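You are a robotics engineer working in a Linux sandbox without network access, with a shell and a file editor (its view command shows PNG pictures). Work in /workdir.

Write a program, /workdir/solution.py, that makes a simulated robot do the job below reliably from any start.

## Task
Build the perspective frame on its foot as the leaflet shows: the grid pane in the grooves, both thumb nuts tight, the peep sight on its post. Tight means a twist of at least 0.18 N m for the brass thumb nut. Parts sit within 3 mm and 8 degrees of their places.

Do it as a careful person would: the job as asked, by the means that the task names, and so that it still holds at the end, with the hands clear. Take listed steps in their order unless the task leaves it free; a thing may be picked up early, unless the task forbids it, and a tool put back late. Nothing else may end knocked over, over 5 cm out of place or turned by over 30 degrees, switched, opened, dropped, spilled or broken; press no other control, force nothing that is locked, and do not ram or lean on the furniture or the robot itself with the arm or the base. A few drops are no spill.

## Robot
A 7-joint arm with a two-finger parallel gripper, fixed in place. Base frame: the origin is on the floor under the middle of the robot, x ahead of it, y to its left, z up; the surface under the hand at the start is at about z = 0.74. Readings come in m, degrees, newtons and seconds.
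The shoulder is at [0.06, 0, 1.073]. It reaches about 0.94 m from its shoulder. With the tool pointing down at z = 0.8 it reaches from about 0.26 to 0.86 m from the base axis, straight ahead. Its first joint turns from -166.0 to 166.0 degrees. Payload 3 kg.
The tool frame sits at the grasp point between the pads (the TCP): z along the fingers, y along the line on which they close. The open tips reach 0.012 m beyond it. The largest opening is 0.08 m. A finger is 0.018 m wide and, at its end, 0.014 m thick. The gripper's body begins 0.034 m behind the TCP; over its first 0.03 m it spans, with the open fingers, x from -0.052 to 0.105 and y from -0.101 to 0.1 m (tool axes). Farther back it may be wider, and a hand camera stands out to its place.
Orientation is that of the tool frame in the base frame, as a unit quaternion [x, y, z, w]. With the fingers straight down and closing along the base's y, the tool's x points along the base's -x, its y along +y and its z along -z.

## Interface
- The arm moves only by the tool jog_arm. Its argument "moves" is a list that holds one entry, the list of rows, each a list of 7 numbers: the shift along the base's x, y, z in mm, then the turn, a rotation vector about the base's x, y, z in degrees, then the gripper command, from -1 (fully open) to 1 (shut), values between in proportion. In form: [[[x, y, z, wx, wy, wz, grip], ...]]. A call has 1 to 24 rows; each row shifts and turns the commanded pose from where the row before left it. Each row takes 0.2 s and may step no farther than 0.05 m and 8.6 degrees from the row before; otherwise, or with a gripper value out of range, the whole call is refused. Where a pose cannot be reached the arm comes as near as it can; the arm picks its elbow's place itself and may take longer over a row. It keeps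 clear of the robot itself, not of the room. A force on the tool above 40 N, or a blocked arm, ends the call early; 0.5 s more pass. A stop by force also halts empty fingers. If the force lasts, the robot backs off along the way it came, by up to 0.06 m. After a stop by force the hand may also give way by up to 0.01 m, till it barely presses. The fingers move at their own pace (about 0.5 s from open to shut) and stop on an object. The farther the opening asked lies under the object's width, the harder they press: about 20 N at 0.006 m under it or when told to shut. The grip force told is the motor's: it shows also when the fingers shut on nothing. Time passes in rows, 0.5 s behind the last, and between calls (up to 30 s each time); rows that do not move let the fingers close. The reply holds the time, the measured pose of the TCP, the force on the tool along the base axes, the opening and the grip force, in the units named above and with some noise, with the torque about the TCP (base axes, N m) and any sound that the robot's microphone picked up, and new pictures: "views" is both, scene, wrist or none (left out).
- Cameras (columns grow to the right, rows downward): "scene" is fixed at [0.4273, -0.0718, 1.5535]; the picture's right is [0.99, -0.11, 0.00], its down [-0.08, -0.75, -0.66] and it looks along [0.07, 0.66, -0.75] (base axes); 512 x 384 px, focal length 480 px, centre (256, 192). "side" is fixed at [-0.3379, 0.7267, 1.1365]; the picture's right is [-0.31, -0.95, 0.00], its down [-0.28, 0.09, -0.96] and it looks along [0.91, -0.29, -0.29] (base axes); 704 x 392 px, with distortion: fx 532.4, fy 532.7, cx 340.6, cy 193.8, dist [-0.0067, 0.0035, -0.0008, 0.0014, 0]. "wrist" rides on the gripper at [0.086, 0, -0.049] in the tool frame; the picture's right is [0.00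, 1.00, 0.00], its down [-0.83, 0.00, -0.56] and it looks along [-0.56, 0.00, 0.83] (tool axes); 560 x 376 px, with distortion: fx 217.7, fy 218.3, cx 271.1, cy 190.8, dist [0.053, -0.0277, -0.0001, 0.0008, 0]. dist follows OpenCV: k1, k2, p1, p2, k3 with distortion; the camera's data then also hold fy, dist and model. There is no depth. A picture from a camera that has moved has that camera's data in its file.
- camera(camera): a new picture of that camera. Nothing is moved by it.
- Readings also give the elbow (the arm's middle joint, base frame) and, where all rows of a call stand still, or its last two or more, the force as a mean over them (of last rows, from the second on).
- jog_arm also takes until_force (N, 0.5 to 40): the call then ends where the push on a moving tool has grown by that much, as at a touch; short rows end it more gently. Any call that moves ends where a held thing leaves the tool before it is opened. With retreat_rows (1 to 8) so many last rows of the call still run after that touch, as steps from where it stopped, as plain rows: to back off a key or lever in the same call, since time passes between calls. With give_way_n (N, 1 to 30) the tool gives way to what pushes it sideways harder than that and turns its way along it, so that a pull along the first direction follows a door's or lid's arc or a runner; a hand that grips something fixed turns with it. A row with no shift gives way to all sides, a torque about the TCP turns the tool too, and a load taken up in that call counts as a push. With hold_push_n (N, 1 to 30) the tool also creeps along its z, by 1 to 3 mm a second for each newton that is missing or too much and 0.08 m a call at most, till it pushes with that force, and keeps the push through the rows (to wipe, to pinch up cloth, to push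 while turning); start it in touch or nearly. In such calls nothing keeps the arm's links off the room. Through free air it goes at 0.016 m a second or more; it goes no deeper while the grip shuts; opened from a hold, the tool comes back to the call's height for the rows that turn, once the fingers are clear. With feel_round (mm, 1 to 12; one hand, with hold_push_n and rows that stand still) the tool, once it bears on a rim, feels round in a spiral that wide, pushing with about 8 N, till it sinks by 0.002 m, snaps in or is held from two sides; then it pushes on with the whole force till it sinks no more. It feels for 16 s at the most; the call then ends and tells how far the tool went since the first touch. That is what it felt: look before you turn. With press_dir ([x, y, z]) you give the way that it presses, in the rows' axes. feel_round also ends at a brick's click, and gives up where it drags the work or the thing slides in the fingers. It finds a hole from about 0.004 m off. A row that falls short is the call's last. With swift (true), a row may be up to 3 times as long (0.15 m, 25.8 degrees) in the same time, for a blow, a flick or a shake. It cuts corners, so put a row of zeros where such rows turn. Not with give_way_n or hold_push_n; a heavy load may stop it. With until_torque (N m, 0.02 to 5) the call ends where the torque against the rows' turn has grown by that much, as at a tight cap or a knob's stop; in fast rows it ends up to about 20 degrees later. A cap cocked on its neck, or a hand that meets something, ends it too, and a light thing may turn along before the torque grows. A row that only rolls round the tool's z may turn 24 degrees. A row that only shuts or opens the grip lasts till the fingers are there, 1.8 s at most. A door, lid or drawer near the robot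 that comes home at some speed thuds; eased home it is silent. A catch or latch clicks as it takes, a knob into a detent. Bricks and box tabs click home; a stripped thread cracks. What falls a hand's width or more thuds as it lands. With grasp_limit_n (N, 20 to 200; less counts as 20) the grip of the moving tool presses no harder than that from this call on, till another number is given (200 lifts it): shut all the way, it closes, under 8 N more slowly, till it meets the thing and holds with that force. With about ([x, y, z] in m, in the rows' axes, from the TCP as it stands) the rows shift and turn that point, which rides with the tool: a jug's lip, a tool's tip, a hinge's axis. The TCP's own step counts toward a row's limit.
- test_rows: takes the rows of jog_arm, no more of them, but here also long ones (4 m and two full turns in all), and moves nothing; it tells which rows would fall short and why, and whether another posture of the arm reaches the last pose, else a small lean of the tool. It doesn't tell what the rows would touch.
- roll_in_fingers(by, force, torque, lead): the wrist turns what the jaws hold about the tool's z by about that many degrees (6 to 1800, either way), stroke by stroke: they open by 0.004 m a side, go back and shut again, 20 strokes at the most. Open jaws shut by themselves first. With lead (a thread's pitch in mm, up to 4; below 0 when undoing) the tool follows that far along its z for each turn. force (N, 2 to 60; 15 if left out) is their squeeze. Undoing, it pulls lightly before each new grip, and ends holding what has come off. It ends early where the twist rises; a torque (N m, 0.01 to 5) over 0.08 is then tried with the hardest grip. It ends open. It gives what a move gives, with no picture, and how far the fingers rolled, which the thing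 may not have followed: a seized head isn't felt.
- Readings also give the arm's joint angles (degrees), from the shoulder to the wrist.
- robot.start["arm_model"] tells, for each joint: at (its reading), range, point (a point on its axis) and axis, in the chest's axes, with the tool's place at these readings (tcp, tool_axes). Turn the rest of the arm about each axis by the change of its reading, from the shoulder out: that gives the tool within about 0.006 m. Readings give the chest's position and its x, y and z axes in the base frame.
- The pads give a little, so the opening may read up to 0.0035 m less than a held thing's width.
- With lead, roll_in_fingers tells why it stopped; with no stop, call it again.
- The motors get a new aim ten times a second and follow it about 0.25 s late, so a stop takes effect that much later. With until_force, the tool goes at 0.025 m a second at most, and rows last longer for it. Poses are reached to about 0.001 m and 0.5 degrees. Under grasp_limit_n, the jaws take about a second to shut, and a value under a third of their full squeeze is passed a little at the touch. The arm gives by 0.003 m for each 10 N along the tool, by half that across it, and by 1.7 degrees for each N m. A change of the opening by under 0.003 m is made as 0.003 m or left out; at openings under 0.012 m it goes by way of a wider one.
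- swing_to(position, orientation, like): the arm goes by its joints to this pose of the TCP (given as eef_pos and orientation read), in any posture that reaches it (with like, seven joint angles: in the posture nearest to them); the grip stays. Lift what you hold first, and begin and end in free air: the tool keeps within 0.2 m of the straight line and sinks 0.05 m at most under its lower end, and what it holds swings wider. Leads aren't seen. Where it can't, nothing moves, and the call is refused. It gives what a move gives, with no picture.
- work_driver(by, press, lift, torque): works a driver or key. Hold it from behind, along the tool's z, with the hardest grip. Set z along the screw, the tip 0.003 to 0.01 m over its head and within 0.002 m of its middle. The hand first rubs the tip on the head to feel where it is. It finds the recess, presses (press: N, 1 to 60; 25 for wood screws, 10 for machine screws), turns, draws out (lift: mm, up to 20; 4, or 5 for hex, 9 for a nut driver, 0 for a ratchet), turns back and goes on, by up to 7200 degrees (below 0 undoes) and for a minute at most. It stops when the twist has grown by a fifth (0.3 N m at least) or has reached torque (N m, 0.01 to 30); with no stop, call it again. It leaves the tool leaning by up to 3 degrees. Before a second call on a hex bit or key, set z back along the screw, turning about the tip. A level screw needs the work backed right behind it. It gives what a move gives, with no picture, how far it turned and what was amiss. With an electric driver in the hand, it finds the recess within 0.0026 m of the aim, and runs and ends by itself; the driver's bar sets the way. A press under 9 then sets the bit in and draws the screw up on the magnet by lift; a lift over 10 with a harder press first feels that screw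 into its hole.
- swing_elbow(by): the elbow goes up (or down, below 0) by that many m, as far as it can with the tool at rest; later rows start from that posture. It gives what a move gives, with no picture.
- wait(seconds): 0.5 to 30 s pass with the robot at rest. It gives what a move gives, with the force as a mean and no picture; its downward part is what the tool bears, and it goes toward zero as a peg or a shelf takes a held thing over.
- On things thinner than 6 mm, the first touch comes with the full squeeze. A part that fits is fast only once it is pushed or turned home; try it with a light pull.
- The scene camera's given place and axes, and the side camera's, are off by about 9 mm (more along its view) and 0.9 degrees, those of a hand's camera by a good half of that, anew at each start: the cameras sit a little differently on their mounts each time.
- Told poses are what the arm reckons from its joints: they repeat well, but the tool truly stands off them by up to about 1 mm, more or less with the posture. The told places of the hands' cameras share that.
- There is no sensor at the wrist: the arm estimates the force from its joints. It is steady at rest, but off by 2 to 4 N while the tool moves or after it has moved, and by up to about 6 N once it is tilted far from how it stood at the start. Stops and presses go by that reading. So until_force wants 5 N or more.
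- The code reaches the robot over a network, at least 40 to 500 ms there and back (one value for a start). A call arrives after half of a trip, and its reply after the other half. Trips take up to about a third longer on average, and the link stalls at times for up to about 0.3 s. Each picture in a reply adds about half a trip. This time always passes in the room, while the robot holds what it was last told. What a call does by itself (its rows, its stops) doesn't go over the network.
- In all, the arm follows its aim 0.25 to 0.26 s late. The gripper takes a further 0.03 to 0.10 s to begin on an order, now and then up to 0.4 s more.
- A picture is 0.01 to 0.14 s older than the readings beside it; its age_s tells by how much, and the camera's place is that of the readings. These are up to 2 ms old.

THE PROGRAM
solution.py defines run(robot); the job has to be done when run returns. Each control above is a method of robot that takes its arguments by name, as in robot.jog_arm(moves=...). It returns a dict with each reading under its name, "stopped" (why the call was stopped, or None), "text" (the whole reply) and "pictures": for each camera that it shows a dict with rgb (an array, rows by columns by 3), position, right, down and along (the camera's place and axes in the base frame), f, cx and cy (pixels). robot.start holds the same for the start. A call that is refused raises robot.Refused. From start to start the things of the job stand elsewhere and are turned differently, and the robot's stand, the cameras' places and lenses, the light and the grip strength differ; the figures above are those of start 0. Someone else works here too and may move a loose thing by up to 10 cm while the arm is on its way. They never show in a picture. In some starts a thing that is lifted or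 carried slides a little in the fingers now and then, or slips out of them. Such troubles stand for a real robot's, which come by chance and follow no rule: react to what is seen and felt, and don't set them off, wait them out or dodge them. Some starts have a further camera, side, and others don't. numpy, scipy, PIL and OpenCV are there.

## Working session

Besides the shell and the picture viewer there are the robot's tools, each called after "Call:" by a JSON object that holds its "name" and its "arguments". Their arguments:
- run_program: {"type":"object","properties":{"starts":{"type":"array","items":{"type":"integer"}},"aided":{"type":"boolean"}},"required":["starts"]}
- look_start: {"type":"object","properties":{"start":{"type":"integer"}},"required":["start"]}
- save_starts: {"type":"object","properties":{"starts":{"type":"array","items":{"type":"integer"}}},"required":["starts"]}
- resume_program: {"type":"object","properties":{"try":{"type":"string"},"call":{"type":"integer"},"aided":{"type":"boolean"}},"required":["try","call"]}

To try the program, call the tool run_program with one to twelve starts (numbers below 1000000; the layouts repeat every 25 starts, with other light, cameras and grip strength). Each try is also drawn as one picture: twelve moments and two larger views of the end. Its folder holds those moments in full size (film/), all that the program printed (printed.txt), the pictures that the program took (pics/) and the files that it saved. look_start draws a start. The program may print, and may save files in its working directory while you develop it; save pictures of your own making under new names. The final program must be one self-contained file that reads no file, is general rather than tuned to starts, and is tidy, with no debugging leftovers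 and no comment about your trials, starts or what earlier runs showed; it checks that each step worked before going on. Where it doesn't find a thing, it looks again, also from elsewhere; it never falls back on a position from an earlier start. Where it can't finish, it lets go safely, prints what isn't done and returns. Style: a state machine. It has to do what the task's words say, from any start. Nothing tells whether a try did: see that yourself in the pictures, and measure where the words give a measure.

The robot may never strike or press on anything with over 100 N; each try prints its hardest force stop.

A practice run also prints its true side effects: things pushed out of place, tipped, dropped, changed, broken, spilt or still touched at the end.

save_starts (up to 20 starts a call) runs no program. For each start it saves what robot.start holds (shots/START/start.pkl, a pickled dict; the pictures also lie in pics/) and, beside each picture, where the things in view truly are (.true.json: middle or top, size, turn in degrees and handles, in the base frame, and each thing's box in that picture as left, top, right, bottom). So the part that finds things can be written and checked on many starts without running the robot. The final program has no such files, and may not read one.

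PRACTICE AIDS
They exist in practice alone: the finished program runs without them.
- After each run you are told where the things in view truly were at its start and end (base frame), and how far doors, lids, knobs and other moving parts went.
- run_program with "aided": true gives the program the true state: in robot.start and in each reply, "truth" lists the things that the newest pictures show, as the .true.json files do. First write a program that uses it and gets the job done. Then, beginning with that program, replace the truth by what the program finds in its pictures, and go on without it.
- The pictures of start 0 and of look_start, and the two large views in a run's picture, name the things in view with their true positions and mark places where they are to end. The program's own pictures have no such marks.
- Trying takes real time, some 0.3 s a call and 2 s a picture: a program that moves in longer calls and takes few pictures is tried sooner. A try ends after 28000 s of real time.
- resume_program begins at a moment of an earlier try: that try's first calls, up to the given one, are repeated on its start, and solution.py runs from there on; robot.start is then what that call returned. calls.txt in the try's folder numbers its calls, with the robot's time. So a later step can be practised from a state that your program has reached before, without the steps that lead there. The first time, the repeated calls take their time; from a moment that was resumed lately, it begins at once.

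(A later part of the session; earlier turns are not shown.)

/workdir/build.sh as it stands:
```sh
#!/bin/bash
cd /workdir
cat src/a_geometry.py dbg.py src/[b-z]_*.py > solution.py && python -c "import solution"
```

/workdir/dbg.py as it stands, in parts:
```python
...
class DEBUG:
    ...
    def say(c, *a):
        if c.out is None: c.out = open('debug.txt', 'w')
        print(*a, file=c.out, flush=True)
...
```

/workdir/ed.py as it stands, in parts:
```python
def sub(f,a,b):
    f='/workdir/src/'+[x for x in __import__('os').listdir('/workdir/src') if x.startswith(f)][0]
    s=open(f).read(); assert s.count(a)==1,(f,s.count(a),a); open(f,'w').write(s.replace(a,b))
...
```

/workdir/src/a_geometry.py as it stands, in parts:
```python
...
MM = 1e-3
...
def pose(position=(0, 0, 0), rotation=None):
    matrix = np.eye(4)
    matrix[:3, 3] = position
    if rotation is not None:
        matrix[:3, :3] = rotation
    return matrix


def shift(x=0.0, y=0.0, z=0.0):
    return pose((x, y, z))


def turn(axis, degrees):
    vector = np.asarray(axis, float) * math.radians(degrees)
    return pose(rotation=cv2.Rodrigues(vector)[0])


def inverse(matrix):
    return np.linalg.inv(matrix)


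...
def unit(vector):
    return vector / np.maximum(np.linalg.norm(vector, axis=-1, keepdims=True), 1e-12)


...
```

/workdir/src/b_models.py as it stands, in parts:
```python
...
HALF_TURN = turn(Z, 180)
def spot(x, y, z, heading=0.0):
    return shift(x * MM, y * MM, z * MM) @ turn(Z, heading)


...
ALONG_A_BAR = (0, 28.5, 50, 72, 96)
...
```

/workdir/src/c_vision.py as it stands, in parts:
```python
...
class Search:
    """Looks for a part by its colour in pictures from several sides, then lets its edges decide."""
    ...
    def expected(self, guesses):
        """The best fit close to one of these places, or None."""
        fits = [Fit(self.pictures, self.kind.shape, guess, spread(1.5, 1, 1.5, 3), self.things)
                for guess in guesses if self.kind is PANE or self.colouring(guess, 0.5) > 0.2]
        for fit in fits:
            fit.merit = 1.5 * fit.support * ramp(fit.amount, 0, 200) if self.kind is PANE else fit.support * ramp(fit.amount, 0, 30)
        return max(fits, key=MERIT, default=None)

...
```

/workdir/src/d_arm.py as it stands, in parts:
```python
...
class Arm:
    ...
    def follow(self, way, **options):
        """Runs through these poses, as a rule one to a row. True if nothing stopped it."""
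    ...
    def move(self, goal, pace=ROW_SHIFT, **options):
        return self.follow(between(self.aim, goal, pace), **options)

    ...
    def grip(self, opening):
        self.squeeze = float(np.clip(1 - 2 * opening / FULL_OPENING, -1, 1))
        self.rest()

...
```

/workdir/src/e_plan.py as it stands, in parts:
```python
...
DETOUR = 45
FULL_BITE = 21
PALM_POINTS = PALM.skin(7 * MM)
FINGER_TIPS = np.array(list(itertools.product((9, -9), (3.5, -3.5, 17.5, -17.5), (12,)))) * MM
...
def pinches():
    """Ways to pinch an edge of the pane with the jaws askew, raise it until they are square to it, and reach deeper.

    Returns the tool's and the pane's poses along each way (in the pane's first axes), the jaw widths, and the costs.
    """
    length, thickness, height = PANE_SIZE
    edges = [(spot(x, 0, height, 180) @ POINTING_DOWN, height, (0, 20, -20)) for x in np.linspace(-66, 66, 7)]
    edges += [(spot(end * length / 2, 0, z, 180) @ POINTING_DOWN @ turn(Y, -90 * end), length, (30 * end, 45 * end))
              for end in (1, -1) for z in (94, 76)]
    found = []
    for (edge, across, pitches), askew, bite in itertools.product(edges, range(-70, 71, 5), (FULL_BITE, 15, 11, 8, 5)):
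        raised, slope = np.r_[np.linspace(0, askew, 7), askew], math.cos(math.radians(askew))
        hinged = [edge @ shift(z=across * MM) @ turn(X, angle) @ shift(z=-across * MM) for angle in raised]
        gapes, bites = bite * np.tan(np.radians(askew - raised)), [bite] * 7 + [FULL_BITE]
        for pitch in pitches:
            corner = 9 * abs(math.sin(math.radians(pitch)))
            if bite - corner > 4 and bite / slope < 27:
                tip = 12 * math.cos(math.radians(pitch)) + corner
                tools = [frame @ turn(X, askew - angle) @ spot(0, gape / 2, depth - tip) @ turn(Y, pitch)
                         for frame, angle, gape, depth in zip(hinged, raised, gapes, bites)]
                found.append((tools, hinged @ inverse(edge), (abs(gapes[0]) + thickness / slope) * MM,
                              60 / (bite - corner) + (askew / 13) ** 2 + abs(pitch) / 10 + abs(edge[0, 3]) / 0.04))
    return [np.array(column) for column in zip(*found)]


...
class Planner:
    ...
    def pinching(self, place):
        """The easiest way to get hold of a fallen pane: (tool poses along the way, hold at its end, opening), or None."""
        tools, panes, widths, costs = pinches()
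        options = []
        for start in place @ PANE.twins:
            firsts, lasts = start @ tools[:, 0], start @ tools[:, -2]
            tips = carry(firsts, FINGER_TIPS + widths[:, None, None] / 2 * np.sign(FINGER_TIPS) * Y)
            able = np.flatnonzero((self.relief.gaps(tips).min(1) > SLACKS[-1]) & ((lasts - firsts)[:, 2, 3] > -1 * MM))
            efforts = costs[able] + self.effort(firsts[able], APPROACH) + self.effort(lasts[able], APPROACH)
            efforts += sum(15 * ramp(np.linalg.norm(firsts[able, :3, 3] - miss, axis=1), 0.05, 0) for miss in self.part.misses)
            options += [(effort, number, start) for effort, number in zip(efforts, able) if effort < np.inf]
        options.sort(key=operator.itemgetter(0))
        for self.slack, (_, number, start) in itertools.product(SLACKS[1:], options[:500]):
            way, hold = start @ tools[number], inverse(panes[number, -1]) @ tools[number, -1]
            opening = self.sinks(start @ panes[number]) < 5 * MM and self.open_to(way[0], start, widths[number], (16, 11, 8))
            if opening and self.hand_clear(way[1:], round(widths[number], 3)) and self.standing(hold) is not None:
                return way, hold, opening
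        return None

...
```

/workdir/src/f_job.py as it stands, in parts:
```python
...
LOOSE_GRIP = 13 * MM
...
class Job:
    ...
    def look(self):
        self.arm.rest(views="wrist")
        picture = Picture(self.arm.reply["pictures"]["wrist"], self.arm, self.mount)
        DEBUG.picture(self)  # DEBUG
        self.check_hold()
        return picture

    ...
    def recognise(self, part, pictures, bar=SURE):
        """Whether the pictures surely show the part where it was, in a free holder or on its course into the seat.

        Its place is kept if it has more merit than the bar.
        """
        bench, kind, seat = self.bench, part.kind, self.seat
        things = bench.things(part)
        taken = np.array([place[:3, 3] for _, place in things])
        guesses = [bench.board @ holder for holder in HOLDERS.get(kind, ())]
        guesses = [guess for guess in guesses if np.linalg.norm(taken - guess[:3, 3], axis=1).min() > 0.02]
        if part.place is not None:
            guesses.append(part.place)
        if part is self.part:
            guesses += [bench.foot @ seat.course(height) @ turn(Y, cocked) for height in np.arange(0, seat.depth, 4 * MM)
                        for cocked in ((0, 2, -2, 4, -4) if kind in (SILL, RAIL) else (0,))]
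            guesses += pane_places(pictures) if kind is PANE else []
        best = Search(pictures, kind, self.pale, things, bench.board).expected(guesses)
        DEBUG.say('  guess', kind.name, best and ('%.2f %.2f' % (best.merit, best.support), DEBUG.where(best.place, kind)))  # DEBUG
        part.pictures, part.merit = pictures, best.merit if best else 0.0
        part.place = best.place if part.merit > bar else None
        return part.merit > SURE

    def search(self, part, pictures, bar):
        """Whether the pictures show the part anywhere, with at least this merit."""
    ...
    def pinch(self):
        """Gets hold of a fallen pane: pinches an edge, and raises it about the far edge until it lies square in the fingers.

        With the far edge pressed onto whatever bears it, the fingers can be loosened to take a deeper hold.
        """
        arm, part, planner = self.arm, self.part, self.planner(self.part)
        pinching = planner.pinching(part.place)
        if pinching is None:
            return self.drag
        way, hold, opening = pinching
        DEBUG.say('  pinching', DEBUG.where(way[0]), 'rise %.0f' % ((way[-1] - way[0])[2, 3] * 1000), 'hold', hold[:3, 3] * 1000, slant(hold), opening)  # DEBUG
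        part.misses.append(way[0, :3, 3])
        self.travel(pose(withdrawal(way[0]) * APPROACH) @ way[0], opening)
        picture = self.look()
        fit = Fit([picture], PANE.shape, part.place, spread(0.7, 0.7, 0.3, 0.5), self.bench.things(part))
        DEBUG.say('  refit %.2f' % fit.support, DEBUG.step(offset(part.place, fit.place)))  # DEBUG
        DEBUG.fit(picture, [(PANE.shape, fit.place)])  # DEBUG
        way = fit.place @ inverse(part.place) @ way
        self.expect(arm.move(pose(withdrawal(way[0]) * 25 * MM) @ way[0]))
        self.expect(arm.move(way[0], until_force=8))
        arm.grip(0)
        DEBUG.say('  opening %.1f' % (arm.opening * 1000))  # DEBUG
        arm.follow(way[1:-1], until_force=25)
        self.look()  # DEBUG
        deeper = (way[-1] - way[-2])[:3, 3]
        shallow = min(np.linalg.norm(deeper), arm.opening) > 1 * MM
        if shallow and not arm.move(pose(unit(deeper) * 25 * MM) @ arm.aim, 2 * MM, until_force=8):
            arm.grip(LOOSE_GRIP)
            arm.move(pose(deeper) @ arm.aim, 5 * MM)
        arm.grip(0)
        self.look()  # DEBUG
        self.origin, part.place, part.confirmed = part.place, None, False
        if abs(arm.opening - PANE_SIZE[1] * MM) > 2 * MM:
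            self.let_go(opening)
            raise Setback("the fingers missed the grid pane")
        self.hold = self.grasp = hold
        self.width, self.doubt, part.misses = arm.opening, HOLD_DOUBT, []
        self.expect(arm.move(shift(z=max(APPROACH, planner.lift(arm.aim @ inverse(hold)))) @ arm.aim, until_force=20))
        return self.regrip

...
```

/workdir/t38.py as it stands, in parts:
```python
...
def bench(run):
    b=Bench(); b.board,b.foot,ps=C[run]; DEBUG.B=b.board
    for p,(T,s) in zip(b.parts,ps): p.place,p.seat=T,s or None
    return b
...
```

```bash
cd /workdir; sed -n 60,200p src/c_vision.py
```

```text
    def ballot(self, colour, pale, things, board):
        """For each pixel: how well it has the colour, and how far that counts.

        Fingers don't count, nor does colour that belongs to a thing whose place is known.
        """
        red, yellow, bright = (self.shades() - pale).transpose(2, 0, 1)
        match = ramp(yellow - red, 0.25, 0.45)
        if colour == "wood":
            match = ramp(red, 0.18, 0.36) * ramp(yellow, 0, 0.2) * (1 - match)
        elif colour == "black":
            tiles = [carry(board, np.c_[centred(68, 62, x, y), np.full(4, BOARD_TOP)] * MM)
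                     for x in range(-306, 307, 68) for y in range(-124, 125, 62)]
            match = ramp(bright + 0.8 * self.cover(tiles), -0.5, -1.0) * ramp(yellow, 0.25, 0.05)
        known = self.cover([carry(place, corners) for shape, place in things if shape is not ROOM
                            for corners in shape.corners[shape in (BOARD, FOOT):]])
        seen = 1.0 - self.cover([carry(place, corners) for shape, place in self.screens for corners in shape.corners])
        return np.dstack([match * (1 - known) * seen, (1 - match * known) * seen])

    def edges(self, pixels, normals, reach, strokes, gloom):
        """How far along each normal the nearest clear edge (or dark stroke) lies, and its contrast."""
        extra = 4 * strokes.any()
        steps = np.arange(-reach - 1.5 - extra / 2, reach + 1.6 + extra / 2, 0.5)
        profile = 0
        for aside in (-1, 0, 1):
            spots = (pixels + aside * normals[:, ::-1] * [-1, 1])[:, None] + steps[:, None] * normals[:, None]
            profile = profile + cv2.remap(self.tone, spots.astype(np.float32), None, cv2.INTER_CUBIC,
                                          borderMode=cv2.BORDER_REPLICATE) / 3
        profile = profile / (profile.mean((1, 2), keepdims=True) + gloom)
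        contrast = np.linalg.norm(profile[:, 2:] - profile[:, :-2], axis=2)
        if extra:
            grey = ndimage.gaussian_filter1d(profile[strokes].mean(2), 1.3, 1)
            before, after = grey[:, :-10], grey[:, 10:]
            contrast = contrast[:, extra:-extra]
            contrast[strokes] = 2 * np.maximum(0, (before + after) / 2 - grey[:, 5:-5] - 0.4 * np.abs(before - after))
        steps, middle = steps[2 + extra:-2 - extra], contrast[:, 1:-1]
        peaks = (middle >= contrast[:, :-2]) & (middle > contrast[:, 2:])
        merit = peaks * np.minimum(middle, 0.25) * np.exp(-0.5 * (steps / (0.6 * reach)) ** 2)
        rows, best = np.arange(len(pixels)), merit.argmax(1)
        left, peak, right = (contrast[rows, best + k] for k in range(3))
        between = np.clip(0.5 * (left - right) / np.minimum(left - 2 * peak + right, -1e-9), -0.5, 0.5)
        return steps[best] + 0.5 * between, peak * (merit[rows, best] > 0)


class Outline:
    """The points on a shape's lines that one picture can show, with the shape at a given place."""

    def __init__(self, picture, shape, place, screens):
        self.picture, self.shape = picture, shape
        eye = picture.camera[:3, 3]
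        to_eye = carry(inverse(place), eye) - shape.points
        first, second = (np.sum(to_eye * face, 1) > 0 for face in (shape.first, shape.second))
        points = carry(place, shape.points)
        pixels, covered = picture.project(points)
        shown = np.flatnonzero(covered & np.where(shape.kinds == 1, first != second, first | second))
        for screen, where in [(shape, place)] * (len(shape.solids) > 1) + picture.screens + screens:
            back = inverse(where)
            shown = shown[~screen.blocks(carry(back, eye), carry(back, points[shown]))]
        self.shown = shown
        _, pixels, self.normals, length = self.lay(place)
        self.share = np.minimum(1, length * shape.spacing * MM / 3) * np.where(self.crowded(pixels), 0.15, 1)
        outward = (shape.first + shape.second)[shown] @ place[:3, :3].T
        side = np.sum((picture.project(points[shown] + 1e-4 * outward)[0] - pixels) * self.normals, 1)
        outer = (first != second)[shown]
        if len(shape.solids) > 1:
            own_eye = carry(inverse(place), eye)
            beside = shape.points[shown] + 0.5 * MM * (shape.first + shape.second)[shown]
            outer &= ~shape.blocks(own_eye, beside + 2 * shape.radius * unit(beside - own_eye), 0)
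        self.rim = np.sign(side) * outer

    def crowded(self, pixels):
        """Points with another line so close beside them that the two edges run together."""
        crowded = np.zeros(len(pixels), bool)
        if len(pixels):
            one, other = cKDTree(pixels).query_pairs(4.0, output_type="ndarray").T
            gap = np.abs(np.sum((pixels[one] - pixels[other]) * self.normals[one], 1))
            alike = np.abs(np.sum(self.normals[one] * self.normals[other], 1)) > 0.97
            close = alike & (gap > 0.5) & (gap < 2.2)
            crowded[one[close]] = crowded[other[close]] = True
        return crowded

    def lay(self, place):
        points = carry(place, self.shape.points[self.shown])
        pixels = self.picture.project(points)[0]
        along = self.picture.project(points + 1e-4 * self.shape.tangents[self.shown] @ place[:3, :3].T)[0] - pixels
        return points, pixels, unit(along)[:, ::-1] * [-1, 1], np.linalg.norm(along, axis=1) / 1e-4

    def measure(self, place, reach):
        """Finds the edges; keeps their misses (pixels), weights and slopes (pixels for each metre)."""
        self.points, pixels, normals, _ = self.lay(place)
        self.miss, contrast = self.picture.edges(pixels, normals, reach, self.shape.kinds[self.shown] == 2, self.shape.gloom)
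        self.slope = np.stack([np.sum((self.picture.project(self.points + 1e-6 * axis)[0] - pixels) * normals, 1)
                               for axis in (X, Y, Z)], 1) / 1e-6
        clear = np.clip((contrast - 0.05) / 0.12, 0, 1)
        scatter = max(0.5, reach / 3)
        self.weight = self.share * clear / scatter ** 2 / (1 + (self.miss / scatter) ** 2) ** 2
        self.met = clear * np.exp(-0.5 * (self.miss / 0.7) ** 2)

    def motion(self, frame):
        """How the lines move in the picture for a nudge of the frame that carries the shape."""
        turning = np.cross(self.points - frame[:3, 3], self.slope)
        return np.c_[self.slope @ frame[:3, :3], turning @ frame[:3, :3]]


def spread(across, up, lean, twist):
    """Standard deviations of a pose: mm across and along z, degrees of lean and of twist about z."""
    return np.r_[np.array([across, across, up]) * MM, np.radians([lean, lean, twist])]


class Fit:
    """A shape fitted to pictures, starting from a guess that may be off by doubt along the frame's axes.

    support is the part of its outline that lies on edges, evidence the amount of line that does.
    """

    def __init__(self, pictures, shape, guess, doubt, screens, reaches=(4, 3, 2, 1.5, 1.5), frame=None):
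        origin = pose(carry(guess, shape.middle)) if frame is None else frame
        frame, self.place = origin, guess
        self.support = self.evidence = self.amount = 0.0
        for turn_number, reach in enumerate(reaches):
            if turn_number % 3 == 0:
                outlines = [Outline(picture, shape, self.place, screens) for picture in pictures]
                outlines = [outline for outline in outlines if len(outline.shown) > 5]
                if not outlines:
                    return
            normal = np.diag(np.r_[doubt, 0.2] ** -2.0)
            pull = -normal @ np.r_[offset(origin, frame), 0]
            for outline in outlines:
                outline.measure(self.place, reach)
                slopes = np.c_[outline.motion(frame), outline.rim]
                normal += slopes.T @ (slopes * outline.weight[:, None])
                pull += slopes.T @ (outline.weight * outline.miss)
            frame = nudge(frame, np.linalg.solve(normal, pull)[:6])
            self.place = frame @ inverse(origin) @ guess
        share, met, rim, marks = (np.concatenate(values) for values in zip(
            *[(o.share, o.met, o.rim, shape.kinds[o.shown] >= 2) for o in outlines]))
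        telling = share * np.where((rim != 0) | marks, 1, 0.3)
        self.amount = telling.sum()
        self.evidence = telling @ met
        self.support = self.evidence / (self.amount + 2)
```

```bash
cd /workdir; sed -n 268,471p src/c_vision.py; cat rv.py | head -30
```

```text
                       np.tile(spread(0.3, 0.3, 0.05, 0.05) * (1 if fine else 0.05), len(pictures))]
        normal = np.diag(doubts ** -2.0)
        pull = -normal @ np.r_[offset(CAMERA_MOUNT, mount), offset(board, places[0]), offset(board, places[1]), slips.ravel()]
        tie = np.diag((spread(1, 0.1, 0.02, 0.5) * (1 if fine else 0.05)) ** -2.0)
        normal[6:18, 6:18] += np.block([[tie, -tie], [-tie, tie]])
        pull[6:18] += np.outer([1, -1], tie @ offset(*places)).ravel()
        met = amount = 0
        for number, picture in enumerate(pictures):
            tool = nudge(picture.tool, slips[number])
            picture.camera = tool @ mount
            for index, shape in enumerate((BOARD, FOOT)):
                outline = Outline(picture, shape, places[index], [((FOOT, BOARD)[index], places[1 - index])])
                if len(outline.shown) < 5:
                    continue
                outline.measure(places[index], reach)
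                slopes = np.zeros((len(outline.shown), len(doubts)))
                slopes[:, :6] = -outline.motion(picture.camera)
                slopes[:, 6 + 6 * index:12 + 6 * index] = outline.motion(places[index])
                slopes[:, 18 + 6 * number:24 + 6 * number] = -outline.motion(tool)
                normal += slopes.T @ (slopes * outline.weight[:, None])
                pull += slopes.T @ (outline.weight * outline.miss)
                met, amount = met + outline.share @ outline.met, amount + outline.share.sum()
        step = np.linalg.solve(normal, pull).reshape(-1, 6)
        mount, slips = nudge(mount, step[0]), slips + step[3:]
        places = [nudge(place, change) for place, change in zip(places, step[1:3])]
    for picture, slip in zip(pictures, slips):
        picture.camera = nudge(picture.tool, slip) @ mount
    DEBUG.slips = slips  # DEBUG
    return mount, places[0], places[1], met / max(amount, 1)


def align(picture, things, guess):
    """The true place of a fixed camera, where the known things are as its picture shows them; None if they never are."""
    told = picture.camera
    others = [shift(x * MM, y * MM) @ told for x, y in itertools.product((0, 18, -18, 36, -36), repeat=2)]
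    for picture.camera in [guess, *others]:
        for reach in (10, 10, 7, 7, 5, 4, 3, 2, 1.5, 1.5):
            normal = np.diag(spread(9, 15, 0.9, 0.9) ** -2.0)
            pull = -normal @ offset(told, picture.camera)
            for shape, place in things[:2] if reach > 4 else things:
                outline = Outline(picture, shape, place, [thing for thing in things if thing[1] is not place])
                if len(outline.shown) > 5:
                    outline.measure(place, reach)
                    slopes = -outline.motion(picture.camera)
                    normal += slopes.T @ (slopes * outline.weight[:, None])
                    pull += slopes.T @ (outline.weight * outline.miss)
            picture.camera = nudge(picture.camera, np.linalg.solve(normal, pull))
        if Fit([picture], *things[1], spread(0.1, 0.1, 0.01, 0.01), [], (1.5,)).support > 0.72:
            return picture.camera
    return None


def find_board(pictures, shoulder):
    """A rough place for the board, a blue-grey oblong with the pale foot in its middle, or None."""
    cell = 5 * MM
    xs, ys = np.meshgrid(np.arange(-1.3, 1.3, cell), np.arange(-1.3, 1.3, cell))
    levels = np.stack([np.stack([xs, ys, np.full(xs.shape, TABLE_HEIGHT + top * MM)], -1) for top in (BOARD_TOP, FOOT_TOP)])
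    votes, voters = np.zeros((2, *levels.shape[:3]), np.float32)
    for picture in pictures:
        colour = cv2.GaussianBlur(picture.rgb.astype(np.float32), (0, 0), 1) + 8
        blueness = np.log(colour[..., 2] / colour[..., 0])
        usual = np.percentile(blueness[colour[..., 1] > np.median(colour[..., 1])], 35)
        votes += picture.sample(np.clip((blueness - usual - 0.22) / 0.12, -1, 1), levels)
        voters += picture.project(levels)[1]
    votes /= np.maximum(voters, 1)
    in_reach = np.hypot(xs - shoulder[0], ys - shoulder[1]) < 0.9
    xs, ys = np.meshgrid(*[np.arange(-80, 81) * cell / MM] * 2)
    best, found = 0.3, None
    for heading in np.arange(0, 180, 1.5):
        x, y = np.abs(np.tensordot(turn(Z, -heading)[:2, :2], [xs, ys], 1))
        board, around, foot, beside = ((x < length / 2 + more) & (y < depth / 2 + more)
                                       for length, depth in (BOARD_SIZE, FOOT_SIZE) for more in (0, 20))
        blue, pale = board & ~beside, around & ~board
        patterns = (blue / blue.sum() - 0.5 * pale / pale.sum(), -0.5 * foot / foot.sum())
        match = sum(cv2.filter2D(vote, -1, pattern.astype(np.float32) / 2) for vote, pattern in zip(votes, patterns))
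        _, merit, _, (column, row) = cv2.minMaxLoc(match, in_reach.astype(np.uint8))
        if merit > best:
            best, found = merit, shift(*levels[0, row, column, :2], TABLE_HEIGHT) @ turn(Z, heading)
    DEBUG.merit = best  # DEBUG
    if found is not None and found[:3, 1] @ (found[:3, 3] - shoulder) < 0:
        found = found @ HALF_TURN
    return found


def pale_wood(pictures, foot):
    """The shade of the foot's top where it is lit. Other colours are judged against it."""
    xs, ys = np.meshgrid(np.linspace(-100, 100, 12), np.linspace(-50, 80, 8))
    points = carry(foot, np.c_[xs.ravel(), ys.ravel(), np.full(xs.size, FOOT_TOP)] * MM)
    shades = np.vstack([picture.sample(picture.shades(), points)[picture.project(points)[1]] for picture in pictures])
    return np.median(shades[shades[:, 2] >= np.median(shades[:, 2])], 0)


MERIT = operator.attrgetter("merit")


class Search:
    """Looks for a part by its colour in pictures from several sides, then lets its edges decide."""

    def __init__(self, pictures, kind, pale, things, board):
        self.pictures, self.kind, self.things, self.board = pictures, kind, things, board
        self.relief = Relief(board, things)
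        self.random = np.random.default_rng(len(pictures))
        self.ballots = [picture.ballot(kind.colour, pale, things, board) for picture in pictures]

    def votes(self, points, unseen=0.0):
        """How well the pictures agree that the part's colour is at these points; unseen where they can't tell."""
        found = sum(picture.sample(ballot, points) for picture, ballot in zip(self.pictures, self.ballots))
        return (found[..., 0] + 0.5 * unseen) / (found[..., 1] + 0.5)

    def patches(self):
        """Clusters of points that have the colour, the most convincing first. The floor's run off the table."""
        axes = np.arange(-570, 571, 6), np.arange(-402, 271, 6), np.arange(4, 215, 6)
        grid = carry(self.board, np.stack(np.meshgrid(*axes), -1) * MM)
        gaps, votes = self.relief.gaps(grid, 2), np.zeros(grid.shape[:3])
        free = gaps > 2 * MM
        free[free] = ~ROOM.holds(carry(self.relief.back, grid[free]), 14 * MM)
        low = free & (gaps < 25 * MM)
        votes[low] = self.votes(grid[low])
        high = free & ~low & (gaps < 2 * self.kind.shape.radius)
        high &= (cv2.dilate(votes.max(2), np.ones((41, 41))) > 0.5)[..., None]
        votes[high] = self.votes(grid[high])
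        labels, count = ndimage.label(votes > 0.5, np.ones((3, 3, 3)))
        weights = ndimage.sum(low * votes ** 6, labels, np.arange(count + 1))
        weights[[0, *labels[0].ravel(), *labels[:, [0, -1]].ravel()]] = 0
        return [grid[labels == label] for label in np.argsort(-weights)[:4] if weights[label] > 0.7]

    def guesses(self, seeds, rest, leaning):
        """Poses drawn at random round the seeds, lying this way up or leaning, and bred towards the colour."""
        kind, draw, count, kept = self.kind, self.random, 600, 8
        first, second = seeds[draw.integers(len(seeds), size=(2, count))]
        along = unit(second - first + draw.normal(0, 2 * MM, (count, 3)))
        headings, slopes = np.arctan2(along[:, 1], along[:, 0]), np.arcsin(along[:, 2]) * leaning
        lengthwise = turn(Z, 90 * np.ptp(carry(rest, kind.shape.hull), axis=0)[:2].round(3).argmax()) @ rest
        places = stack(first, headings[:, None] * Z) @ stack(0 * first, -slopes[:, None] * Y) @ lengthwise
        places = places @ stack(-kind.core[draw.integers(len(kind.core), size=count)], 0 * first)
        places = self.relief.settle(places, kind.core)
        places = places[np.argsort(-self.votes(carry(places, kind.core)).mean(1))[:kept]]
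        for size in np.geomspace(8 * MM, 1 * MM, 12):
            changes = self.jolts(kept * 16, size, [1, 1, 0, leaning, leaning, 1], rest).reshape(kept, 16, 4, 4)
            changes[:, 0] = np.eye(4)
            young = self.relief.settle(places[:, None] @ changes, kind.skin[::3])
            merits = self.votes(carry(young, kind.core)).mean(2)
            places = young[np.arange(kept), merits.argmax(1)]
        places = places[np.argsort(-merits.max(1))[:3]]
        middle = pose(carry(places[0], kind.shape.middle))
        turns = range(30, 360, 30) if kind.shape.radius < 35 * MM and not leaning else ()
        return [*places, *(middle @ turn(Z, degrees) @ inverse(middle) @ places[0] for degrees in turns)]

    def colouring(self, place, unseen=0.0):
        return self.votes(carry(place, self.kind.core), unseen).mean()

    def expected(self, guesses):
        """The best fit close to one of these places, or None."""
        fits = [Fit(self.pictures, self.kind.shape, guess, spread(1.5, 1, 1.5, 3), self.things)
                for guess in guesses if self.kind is PANE or self.colouring(guess, 0.5) > 0.2]
        for fit in fits:
            fit.merit = 1.5 * fit.support * ramp(fit.amount, 0, 200) if self.kind is PANE else fit.support * ramp(fit.amount, 0, 30)
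        return max(fits, key=MERIT, default=None)

    def judge(self, guess, flat=False):
        doubt = spread(4, 0.5, 0.1, 8) if flat else spread(4, 4, 12, 12)
        fit = Fit(self.pictures, self.kind.shape, guess, doubt, self.things, (6, 4, 3, 2, 1.5, 1.5),
                  pose(carry(guess, self.kind.shape.middle)))
        gap = self.relief.gaps(carry(fit.place, self.kind.core)).min()
        resting = ramp(gap, -4 * MM, -1 * MM) * ramp(gap, 12 * MM, 6 * MM)
        fit.merit = fit.support * ramp(self.colouring(fit.place), 0.1, 0.4) * resting * (1.06 if flat else 1)
        return fit

    def jolts(self, count, size, free=1, frame=np.eye(4)):
        """Random small moves of the part, each taking its corners about that far."""
        levers = np.linalg.norm(np.ptp(carry(frame, self.kind.shape.hull), axis=0) / 2 * (1 - np.eye(3)), axis=1)
        steps = self.random.normal(0, size, (count, 6)) * (self.random.random((count, 6)) < 0.6) * free
        middle = pose(self.kind.shape.middle) @ inverse(frame)
        return middle @ stack(steps[:, :3], steps[:, 3:] / levers) @ inverse(middle)

    def polish(self, fit):
        """Tries the fit jolted, turned over and laid flat for as long as that improves it."""
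        middle = pose(self.kind.shape.middle)
        flips = [middle @ turn(axis, degrees) @ inverse(middle) for axis in (X, Y, Z) for degrees in (25, -25, 45, 90, -90, 180)]
        flips += [pose(np.eye(3)[np.ptp(self.kind.shape.hull, axis=0).argmax()] * way * MM) for way in (6, -6, 12, -12)]
        for _ in range(7):
            guesses = fit.place @ np.array([*flips, *self.jolts(8 if fit.merit > 0.75 else 24, 4 * MM)])
            fits = [self.judge(guess) for guess in self.relief.settle(guesses, self.kind.skin)]
            for other in (fit, max(fits, key=MERIT)):
                fits.append(self.judge(self.relief.settle(self.kind.levelled(other.place), self.kind.skin), True))
            before, fit = fit, max([fit] + fits, key=MERIT)
            if np.abs(fit.place - before.place)[:3].max() < 2 * MM or fit.merit < before.merit + 0.005:
                break
        return fit

    def best(self):
        """The best fit, or None if nothing has the colour."""
        fits = []
        for seeds in self.patches():
            fits += [self.judge(guess, not leaning) for rest in self.kind.rests for leaning in (0, 1)
                     for guess in self.guesses(seeds, rest, leaning)]
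            if max(map(MERIT, fits)) > 0.7:
                break
        polished = []
        for fit in sorted(fits, key=MERIT, reverse=True)[:3]:
            polished.append(self.polish(fit))
            if polished[-1].merit > 0.8:
                break
        return max(polished, key=MERIT, default=None)
from off import *
SH={k.name:k.shape for k in (SILL,RAIL,STILE,PANE,NUT,POST,SIGHT)}; SH['foot']=FOOT
KD={k.name:k for k in (SILL,RAIL,STILE,PANE,NUT,POST,SIGHT)}
def load(run): return pickle.load(open(glob.glob('/workdir/runs/%s/log.pkl'%run)[0],'rb'))
def lp(l): return pic(l['reply'],l['mount'])
def bycall(L,c): return next(l for l in L if l['call']==c)
if __name__=='__main__':
    L=load(sys.argv[1]); sc=float(os.environ.get('S',2)); ims=[]
    for c in sys.argv[2:]:
        raw=c.endswith('r'); l=bycall(L,int(c.rstrip('r')))
        ims.append(draw(lp(l),[] if raw else [(SH[n],T) for n,T in l['fits']],sc))
    sheet(ims,'v/a.png',cols=int(os.environ.get('C',1 if sc>=2 else 2)))
START=pickle.load(open('/workdir/shots/0/start.pkl','rb'))
def bench_of(l):
    b=Bench(); b.board,b.foot=l['board'],l['foot']
    for p,(n,T,s) in zip(b.parts,l['parts']): p.place=T; p.seat=s or None
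    return b
```

```bash
cd /workdir; grep -n -E "guess stile|search stile|truth grooved|SETBACK|^== (find|park|review|pick) the right" runs/037_start457/debug.txt | sed -n 1,70p | cut -c1-150; sed -n 100,204p src/b_models.py
```

```text
25:  guess stile ('0.86 0.86', '(-303.5,-50.3,67.3) z[-0. -0.  1.] x0')
26:  guess stile ('0.85 0.85', '(-303.5,50.1,67.4) z[ 0. -0.  1.] x0')
46:      truth grooved stile [-302.5  -50.4   67.1] yaw 0 tilt 0
47:      truth grooved stile [-302.5   50.    67.2] yaw 0 tilt 0
158:== pick the right stile call 83 real 545
172:      truth grooved stile [-302.5   50.   117.2] yaw 0 tilt 0
175:== park the right stile call 92 real 567
184:== find the right stile call 99 real 594
188:      truth grooved stile [-199.9 -100.6   67.1] yaw -60 tilt 0
194:  guess stile ('0.77 0.77', '(-200.1,-99.9,67.6) z[-0. -0.  1.] x-60')
196:== pick the right stile call 107 real 607
209:      truth grooved stile [-199.9 -100.6  111.1] yaw -60 tilt 0
215:SETBACK the stile slipped out of the fingers 
218:== review the right stile call 118 real 630
222:      truth grooved stile [ 13.6 -25.5  45.2] yaw -132 tilt 90
241:  guess stile ('0.88 0.88', '(-303.1,-50.3,67.6) z[-0. -0.  1.] x1')
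246:  guess stile None
247:  search stile ('0.84', '(13.7,-24.9,44.7) z[ 0.74 -0.67 -0.  ] x48')
249:== find the right stile call 137 real 672
258:  guess stile ('0.74 0.74', '(13.8,-25.3,45.8) z[ 0.74 -0.67 -0.  ] x48')
260:== pick the right stile call 145 real 704
274:      truth grooved stile [ 13.6 -25.5  89.2] yaw -132 tilt 90
281:      truth grooved stile [ 87.8  60.  248.2] yaw 0 tilt 0
302:SETBACK the right stile does not go in 
308:      truth grooved stile [ 87.8  60.  277.2] yaw 1 tilt 0
315:      truth grooved stile [ 87.8  60.  251.2] yaw 0 tilt 0
336:SETBACK the right stile does not go in 
342:      truth grooved stile [ 87.1  59.3 282.2] yaw 2 tilt 0
344:== park the right stile call 182 real 919
352:== find the right stile call 188 real 937
356:      truth grooved stile [ 85.  -80.   91.2] yaw 60 tilt 0
361:  guess stile ('0.67 0.67', '(85.0,-80.3,91.6) z[ 0. -0.  1.] x-119')
363:== pick the right stile call 195 real 954
376:      truth grooved stile [ 85.  -80.  137.2] yaw 60 tilt 0
403:SETBACK the right stile does not go in 
409:      truth grooved stile [ 89.2  58.6 277.2] yaw 0 tilt 1
438:SETBACK the right stile does not go in 
444:      truth grooved stile [ 90.6  57.2 281.2] yaw 0 tilt 2
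447:== park the right stile call 231 real 1192
455:== find the right stile call 237 real 1208
459:      truth grooved stile [-70.5 -26.3  91.2] yaw 59 tilt 0
464:  guess stile ('0.54 0.54', '(-70.2,-26.3,91.5) z[0.01 0.01 1.  ] x-121')
465:  search stile ('0.92', '(-70.7,-26.7,91.6) z[ 0.  0. -1.] x59')
467:== pick the right stile call 244 real 1230
480:      truth grooved stile [-70.5 -27.7 135.2] yaw 59 tilt 0
505:      truth grooved stile [ 87.8  60.1 103.2] yaw -180 tilt 0
524:      truth grooved stile [-302.5  -50.4  116.1] yaw 0 tilt 0
532:      truth grooved stile [-88.3  59.2 248.2] yaw 0 tilt 0
551:      truth grooved stile [-87.5  60.  103.2] yaw 0 tilt 0
576:SETBACK the grid pane slipped out of the fingers 
639:SETBACK the fingers missed the grid pane 
719:      truth grooved stile [-87.5  62.8 103.2] yaw 0 tilt 0
720:      truth grooved stile [ 87.1  63.6 103.2] yaw -179 tilt 0
730:SETBACK the fingers missed the grid pane 
840:SETBACK the fingers missed the grid pane 
897:      truth grooved stile [-85.4  62.1 103.2] yaw 1 tilt 0
904:SETBACK the fingers missed the grid pane 
    return shape.bore(7, 0, 29, -2.5, 2.5, ALONG_Y).finish()


class Kind:
    """What is known of one sort of part.

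    rests: the turns that lay it on one of its steady sides. twins: the turns that leave it unchanged.
    grips: for the jaws, (closing axis, width, points to close on), in mm.
    close_up: the shape to look for from between the fingers, if that is another.
    """

    def __init__(self, name, shape, colour, rests, twins, grips, close_up=None):
        self.name, self.shape, self.colour, self.grips = name, shape, colour, grips
        self.close_up = close_up or shape
        self.rests = [np.eye(4)] + [turn(axis, degrees) for axis, degrees in rests]
        middle = pose(shape.middle)
        self.twins = [np.eye(4)] + [middle @ turn(axis, degrees) @ inverse(middle) for axis, degrees in twins]
        self.skin = shape.skin(4 * MM)
        core = shape.skin(2 * MM, 1.6 * MM)
        self.core = core[np.random.default_rng(0).permutation(len(core))[:60]]

    def levelled(self, place):
        """The place turned about the part's middle until it lies on the nearest steady side."""
        ups = [place[:3, :3] @ (rest @ twin)[2, :3] for rest in self.rests for twin in self.twins]
        up = max(ups, key=lambda direction: direction[2])
        centre = pose(carry(place, self.shape.middle))
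        return centre @ turn(unit(np.cross(up, Z)), angle_between(up, Z)) @ inverse(centre) @ place


ON_ANY_SIDE = [(X, 90), (X, -90), (Y, 90), (Y, -90)]
ANY_WAY_ROUND = [(X, 180), (Y, 180), (Z, 180)]
ALONG_A_BAR = (0, 28.5, 50, 72, 96)
SILL = Kind("sill", sill_shape(), "wood", [(X, 90), (X, -90), (X, 180)], [(Z, 180)],
            [(Y, 26.8, [(x, 0, 12) for x in ALONG_A_BAR]), (Z, 18, [(x, 0, 9) for x in ALONG_A_BAR])])
RAIL = Kind("head rail", rail_shape(), "wood", [(X, 90), (X, -90), (X, 180)], ANY_WAY_ROUND,
            [(axis, width, [(x, 0, 6) for x in ALONG_A_BAR]) for axis, width in ((Y, 18), (Z, 12))])
STILE = Kind("stile", stile_shape(), "wood", ON_ANY_SIDE, [(X, 180)],
             [(axis, width, [(0, 0, z) for z in (98, 80, 55)]) for axis, width in ((X, 23), (Y, 18))])
PANE = Kind("grid pane", pane_shape(), "grid", [(X, 90)], ANY_WAY_ROUND,
            [(Y, 3.6, [(x, 0, 99) for x in (8, 30, 50, 58, 70)])],
            Shape(0.8).prism(centred(*PANE_SIZE[:2]), 0, PANE_SIZE[2]).finish())
NUT = Kind("thumb nut", nut_shape(), "brass", [(X, 90), (X, -90), (X, 180)], [(Z, k * 360 / 14) for k in range(1, 14)],
           [(axis, 27.3, [(0, 0, 10)]) for axis in (X, Y)])
POST = Kind("post", post_shape(), "wood", ON_ANY_SIDE, [(Z, 180)],
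            [(axis, width, [(0, 0, z) for z in (51, 38, 20)]) for axis, width in ((X, 18), (Y, 10))])
SIGHT = Kind("peep sight", sight_shape(), "black", [(X, 99), (X, -99), (Y, 80), (Y, -80), (Y, 90)], [(Z, 180)],
             [(Y, 14, [(0, 0, 10)]), (Y, 5, [(0, 0, 30)]), (X, 20, [(0, 0, 7)]), (X, 30, [(0, 0, 29)])])
BOARD, FOOT, ROOM = board_shape(), foot_shape(), room_shape()
HOLDERS = {STILE: [spot(-302.5, 50, BOARD_TOP), spot(-302.5, -50, BOARD_TOP)],
           PANE: [spot(240, 90, 16)], POST: [spot(200, 0, 16)]}


class Seat:
    """A part's place in the foot's axes.

    The part goes in from depth mm above it, is safe to let go after entry mm, and is pressed home with press
    newtons. It is steered by its bottom at first, and by a point guide mm higher once it is well in.
    """

    def __init__(self, name, kind, place, depth, entry=14, press=8, guide=0):
        self.name, self.kind, self.place, self.press = name, kind, place, press
        self.depth, self.entry, self.guide = depth * MM, entry * MM, guide * MM

    def course(self, height, lean=0.0):
        """The part's pose at this height over the seat, leaning towards the robot by lean degrees."""
        entering = (5 * MM, 12 * MM) if self.kind is PANE else (ROD_TIP, 3 * ROD_TIP)
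        pivot = shift(*self.place[:2, 3], self.place[2, 3] + height + self.guide * ramp(self.depth - height, *entering))
        return pivot @ turn(X, lean) @ inverse(pivot) @ shift(z=height) @ self.place

    def holds(self, place, reach=2.5 * MM, rise=2.5 * MM):
        """Whether a part at this place (in the foot's axes) is in the seat, or no more than rise above it."""
        middle = self.kind.shape.middle
        way = carry(place, middle) - carry(self.place, middle)
        turns = [inverse(self.place @ twin) @ place for twin in self.kind.twins]
        angle = min(angle_between(off[:3, 2], Z) if self.kind is NUT else math.degrees(np.linalg.norm(rotation_vector(off)))
                    for off in turns)
        return np.linalg.norm(way[:2]) < reach and -reach < way[2] < rise and angle < 7


def leaflet_steps():
    floor = FOOT_TOP + SILL_FLOOR
    head = floor + STILE_HEIGHT
    crown = head + RAIL_HEIGHT
    socket = FOOT_TOP - MORTISE_DEPTH
    return [Seat("the sill", SILL, spot(0, ROD_Y, FOOT_TOP), ROD_TOP - FOOT_TOP, guide=SILL_FLOOR / 2),
            Seat("the right stile", STILE, spot(ROD_X + STILE_BORE, ROD_Y, floor, 180), ROD_TOP - floor),
            Seat("the left stile", STILE, spot(-ROD_X - STILE_BORE, ROD_Y, floor), ROD_TOP - floor),
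            Seat("the grid pane", PANE, spot(0, ROD_Y, floor), STILE_HEIGHT, entry=8, guide=100),
            Seat("the head rail", RAIL, spot(0, ROD_Y, head), ROD_TOP - head, guide=RAIL_HEIGHT / 2),
            Seat("the right thumb nut", NUT, spot(ROD_X, ROD_Y, crown), ROD_TOP - crown),
            Seat("the left thumb nut", NUT, spot(-ROD_X, ROD_Y, crown), ROD_TOP - crown),
            Seat("the post", POST, spot(0, MORTISE_Y, socket), MORTISE_DEPTH, entry=5, press=12),
            Seat("the peep sight", SIGHT, spot(0, MORTISE_Y, socket + POST_SHOULDER), 9.5, entry=4, press=12)]


# --------------------------------------------------------------------------------------
# The hand, in tool axes
# --------------------------------------------------------------------------------------
CAMERA_TILT = math.radians(34.2)
CAMERA_MOUNT = pose((0.0858, 0, -0.0484), np.c_[Y, [-math.cos(CAMERA_TILT), 0, -math.sin(CAMERA_TILT)],
                                                [-math.sin(CAMERA_TILT), 0, math.cos(CAMERA_TILT)]])
POINTING_DOWN = pose(rotation=np.diag([-1.0, 1.0, -1.0]))
PANE_HOLD = spot(8, 0, 99, 180) @ POINTING_DOWN
```

```bash
cd /workdir; cat ed.py; cat > fix4.py <<'EOF'
from ed import *
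sub('e_', '''    """Ways to pinch an edge of the pane with the jaws askew, raise it until they are square to it, and reach deeper.
''', '''    """Ways to pinch an edge of the pane with the jaws askew, and to raise it until they are square to it.
''')
sub('e_', '(FULL_BITE, 15, 11, 8, 5)', '(21, 15, 11, 8, 5)')
sub('e_', 'FULL_BITE = 21\n', '')
sub('e_', 'raised, slope = np.r_[np.linspace(0, askew, 7), askew], math', 'raised, slope = np.linspace(0, askew, 7), math')
sub('e_', 'gapes, bites = bite * np.tan(np.radians(askew - raised)), [bite] * 7 + [FULL_BITE]', 'gapes = bite * np.tan(np.radians(askew - raised))')
sub('e_', '''spot(0, gape / 2, depth - tip) @ turn(Y, pitch)
                         for frame, angle, gape, depth in zip(hinged, raised, gapes, bites)]''', '''spot(0, gape / 2, bite - tip) @ turn(Y, pitch)
                         for frame, angle, gape in zip(hinged, raised, gapes)]''')
sub('e_', 'start @ tools[:, 0], start @ tools[:, -2]', 'start @ tools[:, 0], start @ tools[:, -1]')
sub('f_', '''        """Gets hold of a fallen pane: pinches an edge, and raises it about the far edge until it lies square in the fingers.

        With the far edge pressed onto whatever bears it, the fingers can be loosened to take a deeper hold.
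        """
''', '''        """Gets hold of a fallen pane: pinches an edge, and raises it about the far edge until it lies square in the fingers."""
''')
sub('f_', '''        arm.follow(way[1:-1], until_force=25)
        self.look()  # DEBUG
        deeper = (way[-1] - way[-2])[:3, 3]
        shallow = min(np.linalg.norm(deeper), arm.opening) > 1 * MM
        if shallow and not arm.move(pose(unit(deeper) * 25 * MM) @ arm.aim, 2 * MM, until_force=8):
            arm.grip(LOOSE_GRIP)
            arm.move(pose(deeper) @ arm.aim, 5 * MM)
        arm.grip(0)
        self.look()  # DEBUG
''', '''        arm.follow(way[1:], until_force=25)
        arm.grip(0)
''')
sub('b_', '''    close_up: the shape to look for from between the fingers, if that is another.
''', '''    close_up: the shape to look for from between the fingers, if that is another.
    lookalikes: moves that change its outline so little that a fit may stick on the wrong one.
''')
sub('b_', '''grips, close_up=None):
        self.name, self.shape, self.colour, self.grips = name, shape, colour, grips
        self.close_up = close_up or shape
        self.rests = [np.eye(4)] + [turn(axis, degrees) for axis, degrees in rests]
        middle = pose(shape.middle)
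''', '''grips, close_up=None, lookalikes=()):
        self.name, self.shape, self.colour, self.grips = name, shape, colour, grips
        self.close_up = close_up or shape
        self.rests = [np.eye(4)] + [turn(axis, degrees) for axis, degrees in rests]
        middle = pose(shape.middle)
        self.lookalikes = [middle @ move @ inverse(middle) for move in lookalikes]
''')
sub('b_', '''ALONG_A_BAR = (0, 28.5, 50, 72, 96)
''', '''ALONG_A_BAR = (0, 28.5, 50, 72, 96)
ENDWISE = [shift(x * MM) for x in (4, -4, 8, -8)]
''')
sub('b_', '''(Z, 18, [(x, 0, 9) for x in ALONG_A_BAR])])''', '''(Z, 18, [(x, 0, 9) for x in ALONG_A_BAR])], lookalikes=ENDWISE)''')
sub('b_', '''for axis, width in ((Y, 18), (Z, 12))])''', '''for axis, width in ((Y, 18), (Z, 12))], lookalikes=ENDWISE)''')
sub('b_', '''for axis, width in ((X, 23), (Y, 18))])''', '''for axis, width in ((X, 23), (Y, 18))], lookalikes=[HALF_TURN])''')
sub('f_', '''        best = Search(pictures, kind, self.pale, things, bench.board).expected(guesses)
''', '''        search = Search(pictures, kind, self.pale, things, bench.board)
        best = search.expected(guesses)
        if best and part is self.part:
            other = search.expected([best.place @ move for move in kind.lookalikes])
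            DEBUG.say('  lookalike', other and '%.2f against %.2f' % (other.merit, best.merit))  # DEBUG
            best = other if other and other.merit > best.merit + 0.06 else best
''')
EOF
python fix4.py; grep -n "HALF_TURN =" src/*.py; grep -n "^def shift" -A3 src/a_geometry.py; ./build.sh; cat off.py | head -30
```

```text
def sub(f,a,b):
    f='/workdir/src/'+[x for x in __import__('os').listdir('/workdir/src') if x.startswith(f)][0]
    s=open(f).read(); assert s.count(a)==1,(f,s.count(a),a); open(f,'w').write(s.replace(a,b))
def cut(f,a,b,new=''):
    """replace from a up to (not including) b"""
    f='/workdir/src/'+[x for x in __import__('os').listdir('/workdir/src') if x.startswith(f)][0]
    s=open(f).read(); assert s.count(a)==1,(f,s.count(a),a); i=s.index(a); j=s.index(b,i+1); open(f,'w').write(s[:i]+new+s[j:])
src/b_models.py:21:HALF_TURN = turn(Z, 180)
28:def shift(x=0.0, y=0.0, z=0.0):
29-    return pose((x, y, z))
30-
31-
import pickle,glob,time,os,sys,types
for f in sorted(glob.glob('/workdir/src/*.py')):
    exec(compile(open(f).read(),f,'exec'))
    if f.endswith('a_geometry.py'): exec(open('/workdir/dbg.py').read())
DEBUG.out=sys.stdout
from vw import sheet,Image
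def fake(r): return types.SimpleNamespace(pose=pose(r['eef_pos'],Rotation.from_quat(r['orientation']).as_matrix()),opening=r['opening'])
def pic(r,mount=CAMERA_MOUNT): return Picture(r['pictures']['wrist'],fake(r),mount)
def surveys(): return sorted(glob.glob('/workdir/runs/00[89]_*/log.pkl'))
def draw(p,things,scale=2,gam=0.7,flip=True,crop=None):
    im=cv2.resize((255*(p.rgb/255.)**gam).astype(np.uint8),None,fx=scale,fy=scale,interpolation=cv2.INTER_CUBIC)
    for s,T in things:
        o=Outline(p,s,T,[t for t in things if t[1] is not T or t[0] is not s])
        if not len(o.shown): continue
        for u,sh in zip((o.lay(T)[1]+0.5)*scale-0.5,o.share): cv2.circle(im,(int(round(u[0]*16)),int(round(u[1]*16))),10,(0,255,0) if sh>0.16 else (255,0,255),-1,cv2.LINE_AA,4)
    if crop is not None:
        c=p.project(np.array(crop[0]))[0]*scale; r=int(crop[1]*scale); im=cv2.getRectSubPix(im,(2*r,2*r),(float(np.clip(round(c[0]),0,im.shape[1]-1)),float(np.clip(round(c[1]),0,im.shape[0]-1))))
    return im[::-1,::-1].copy() if flip else im
```

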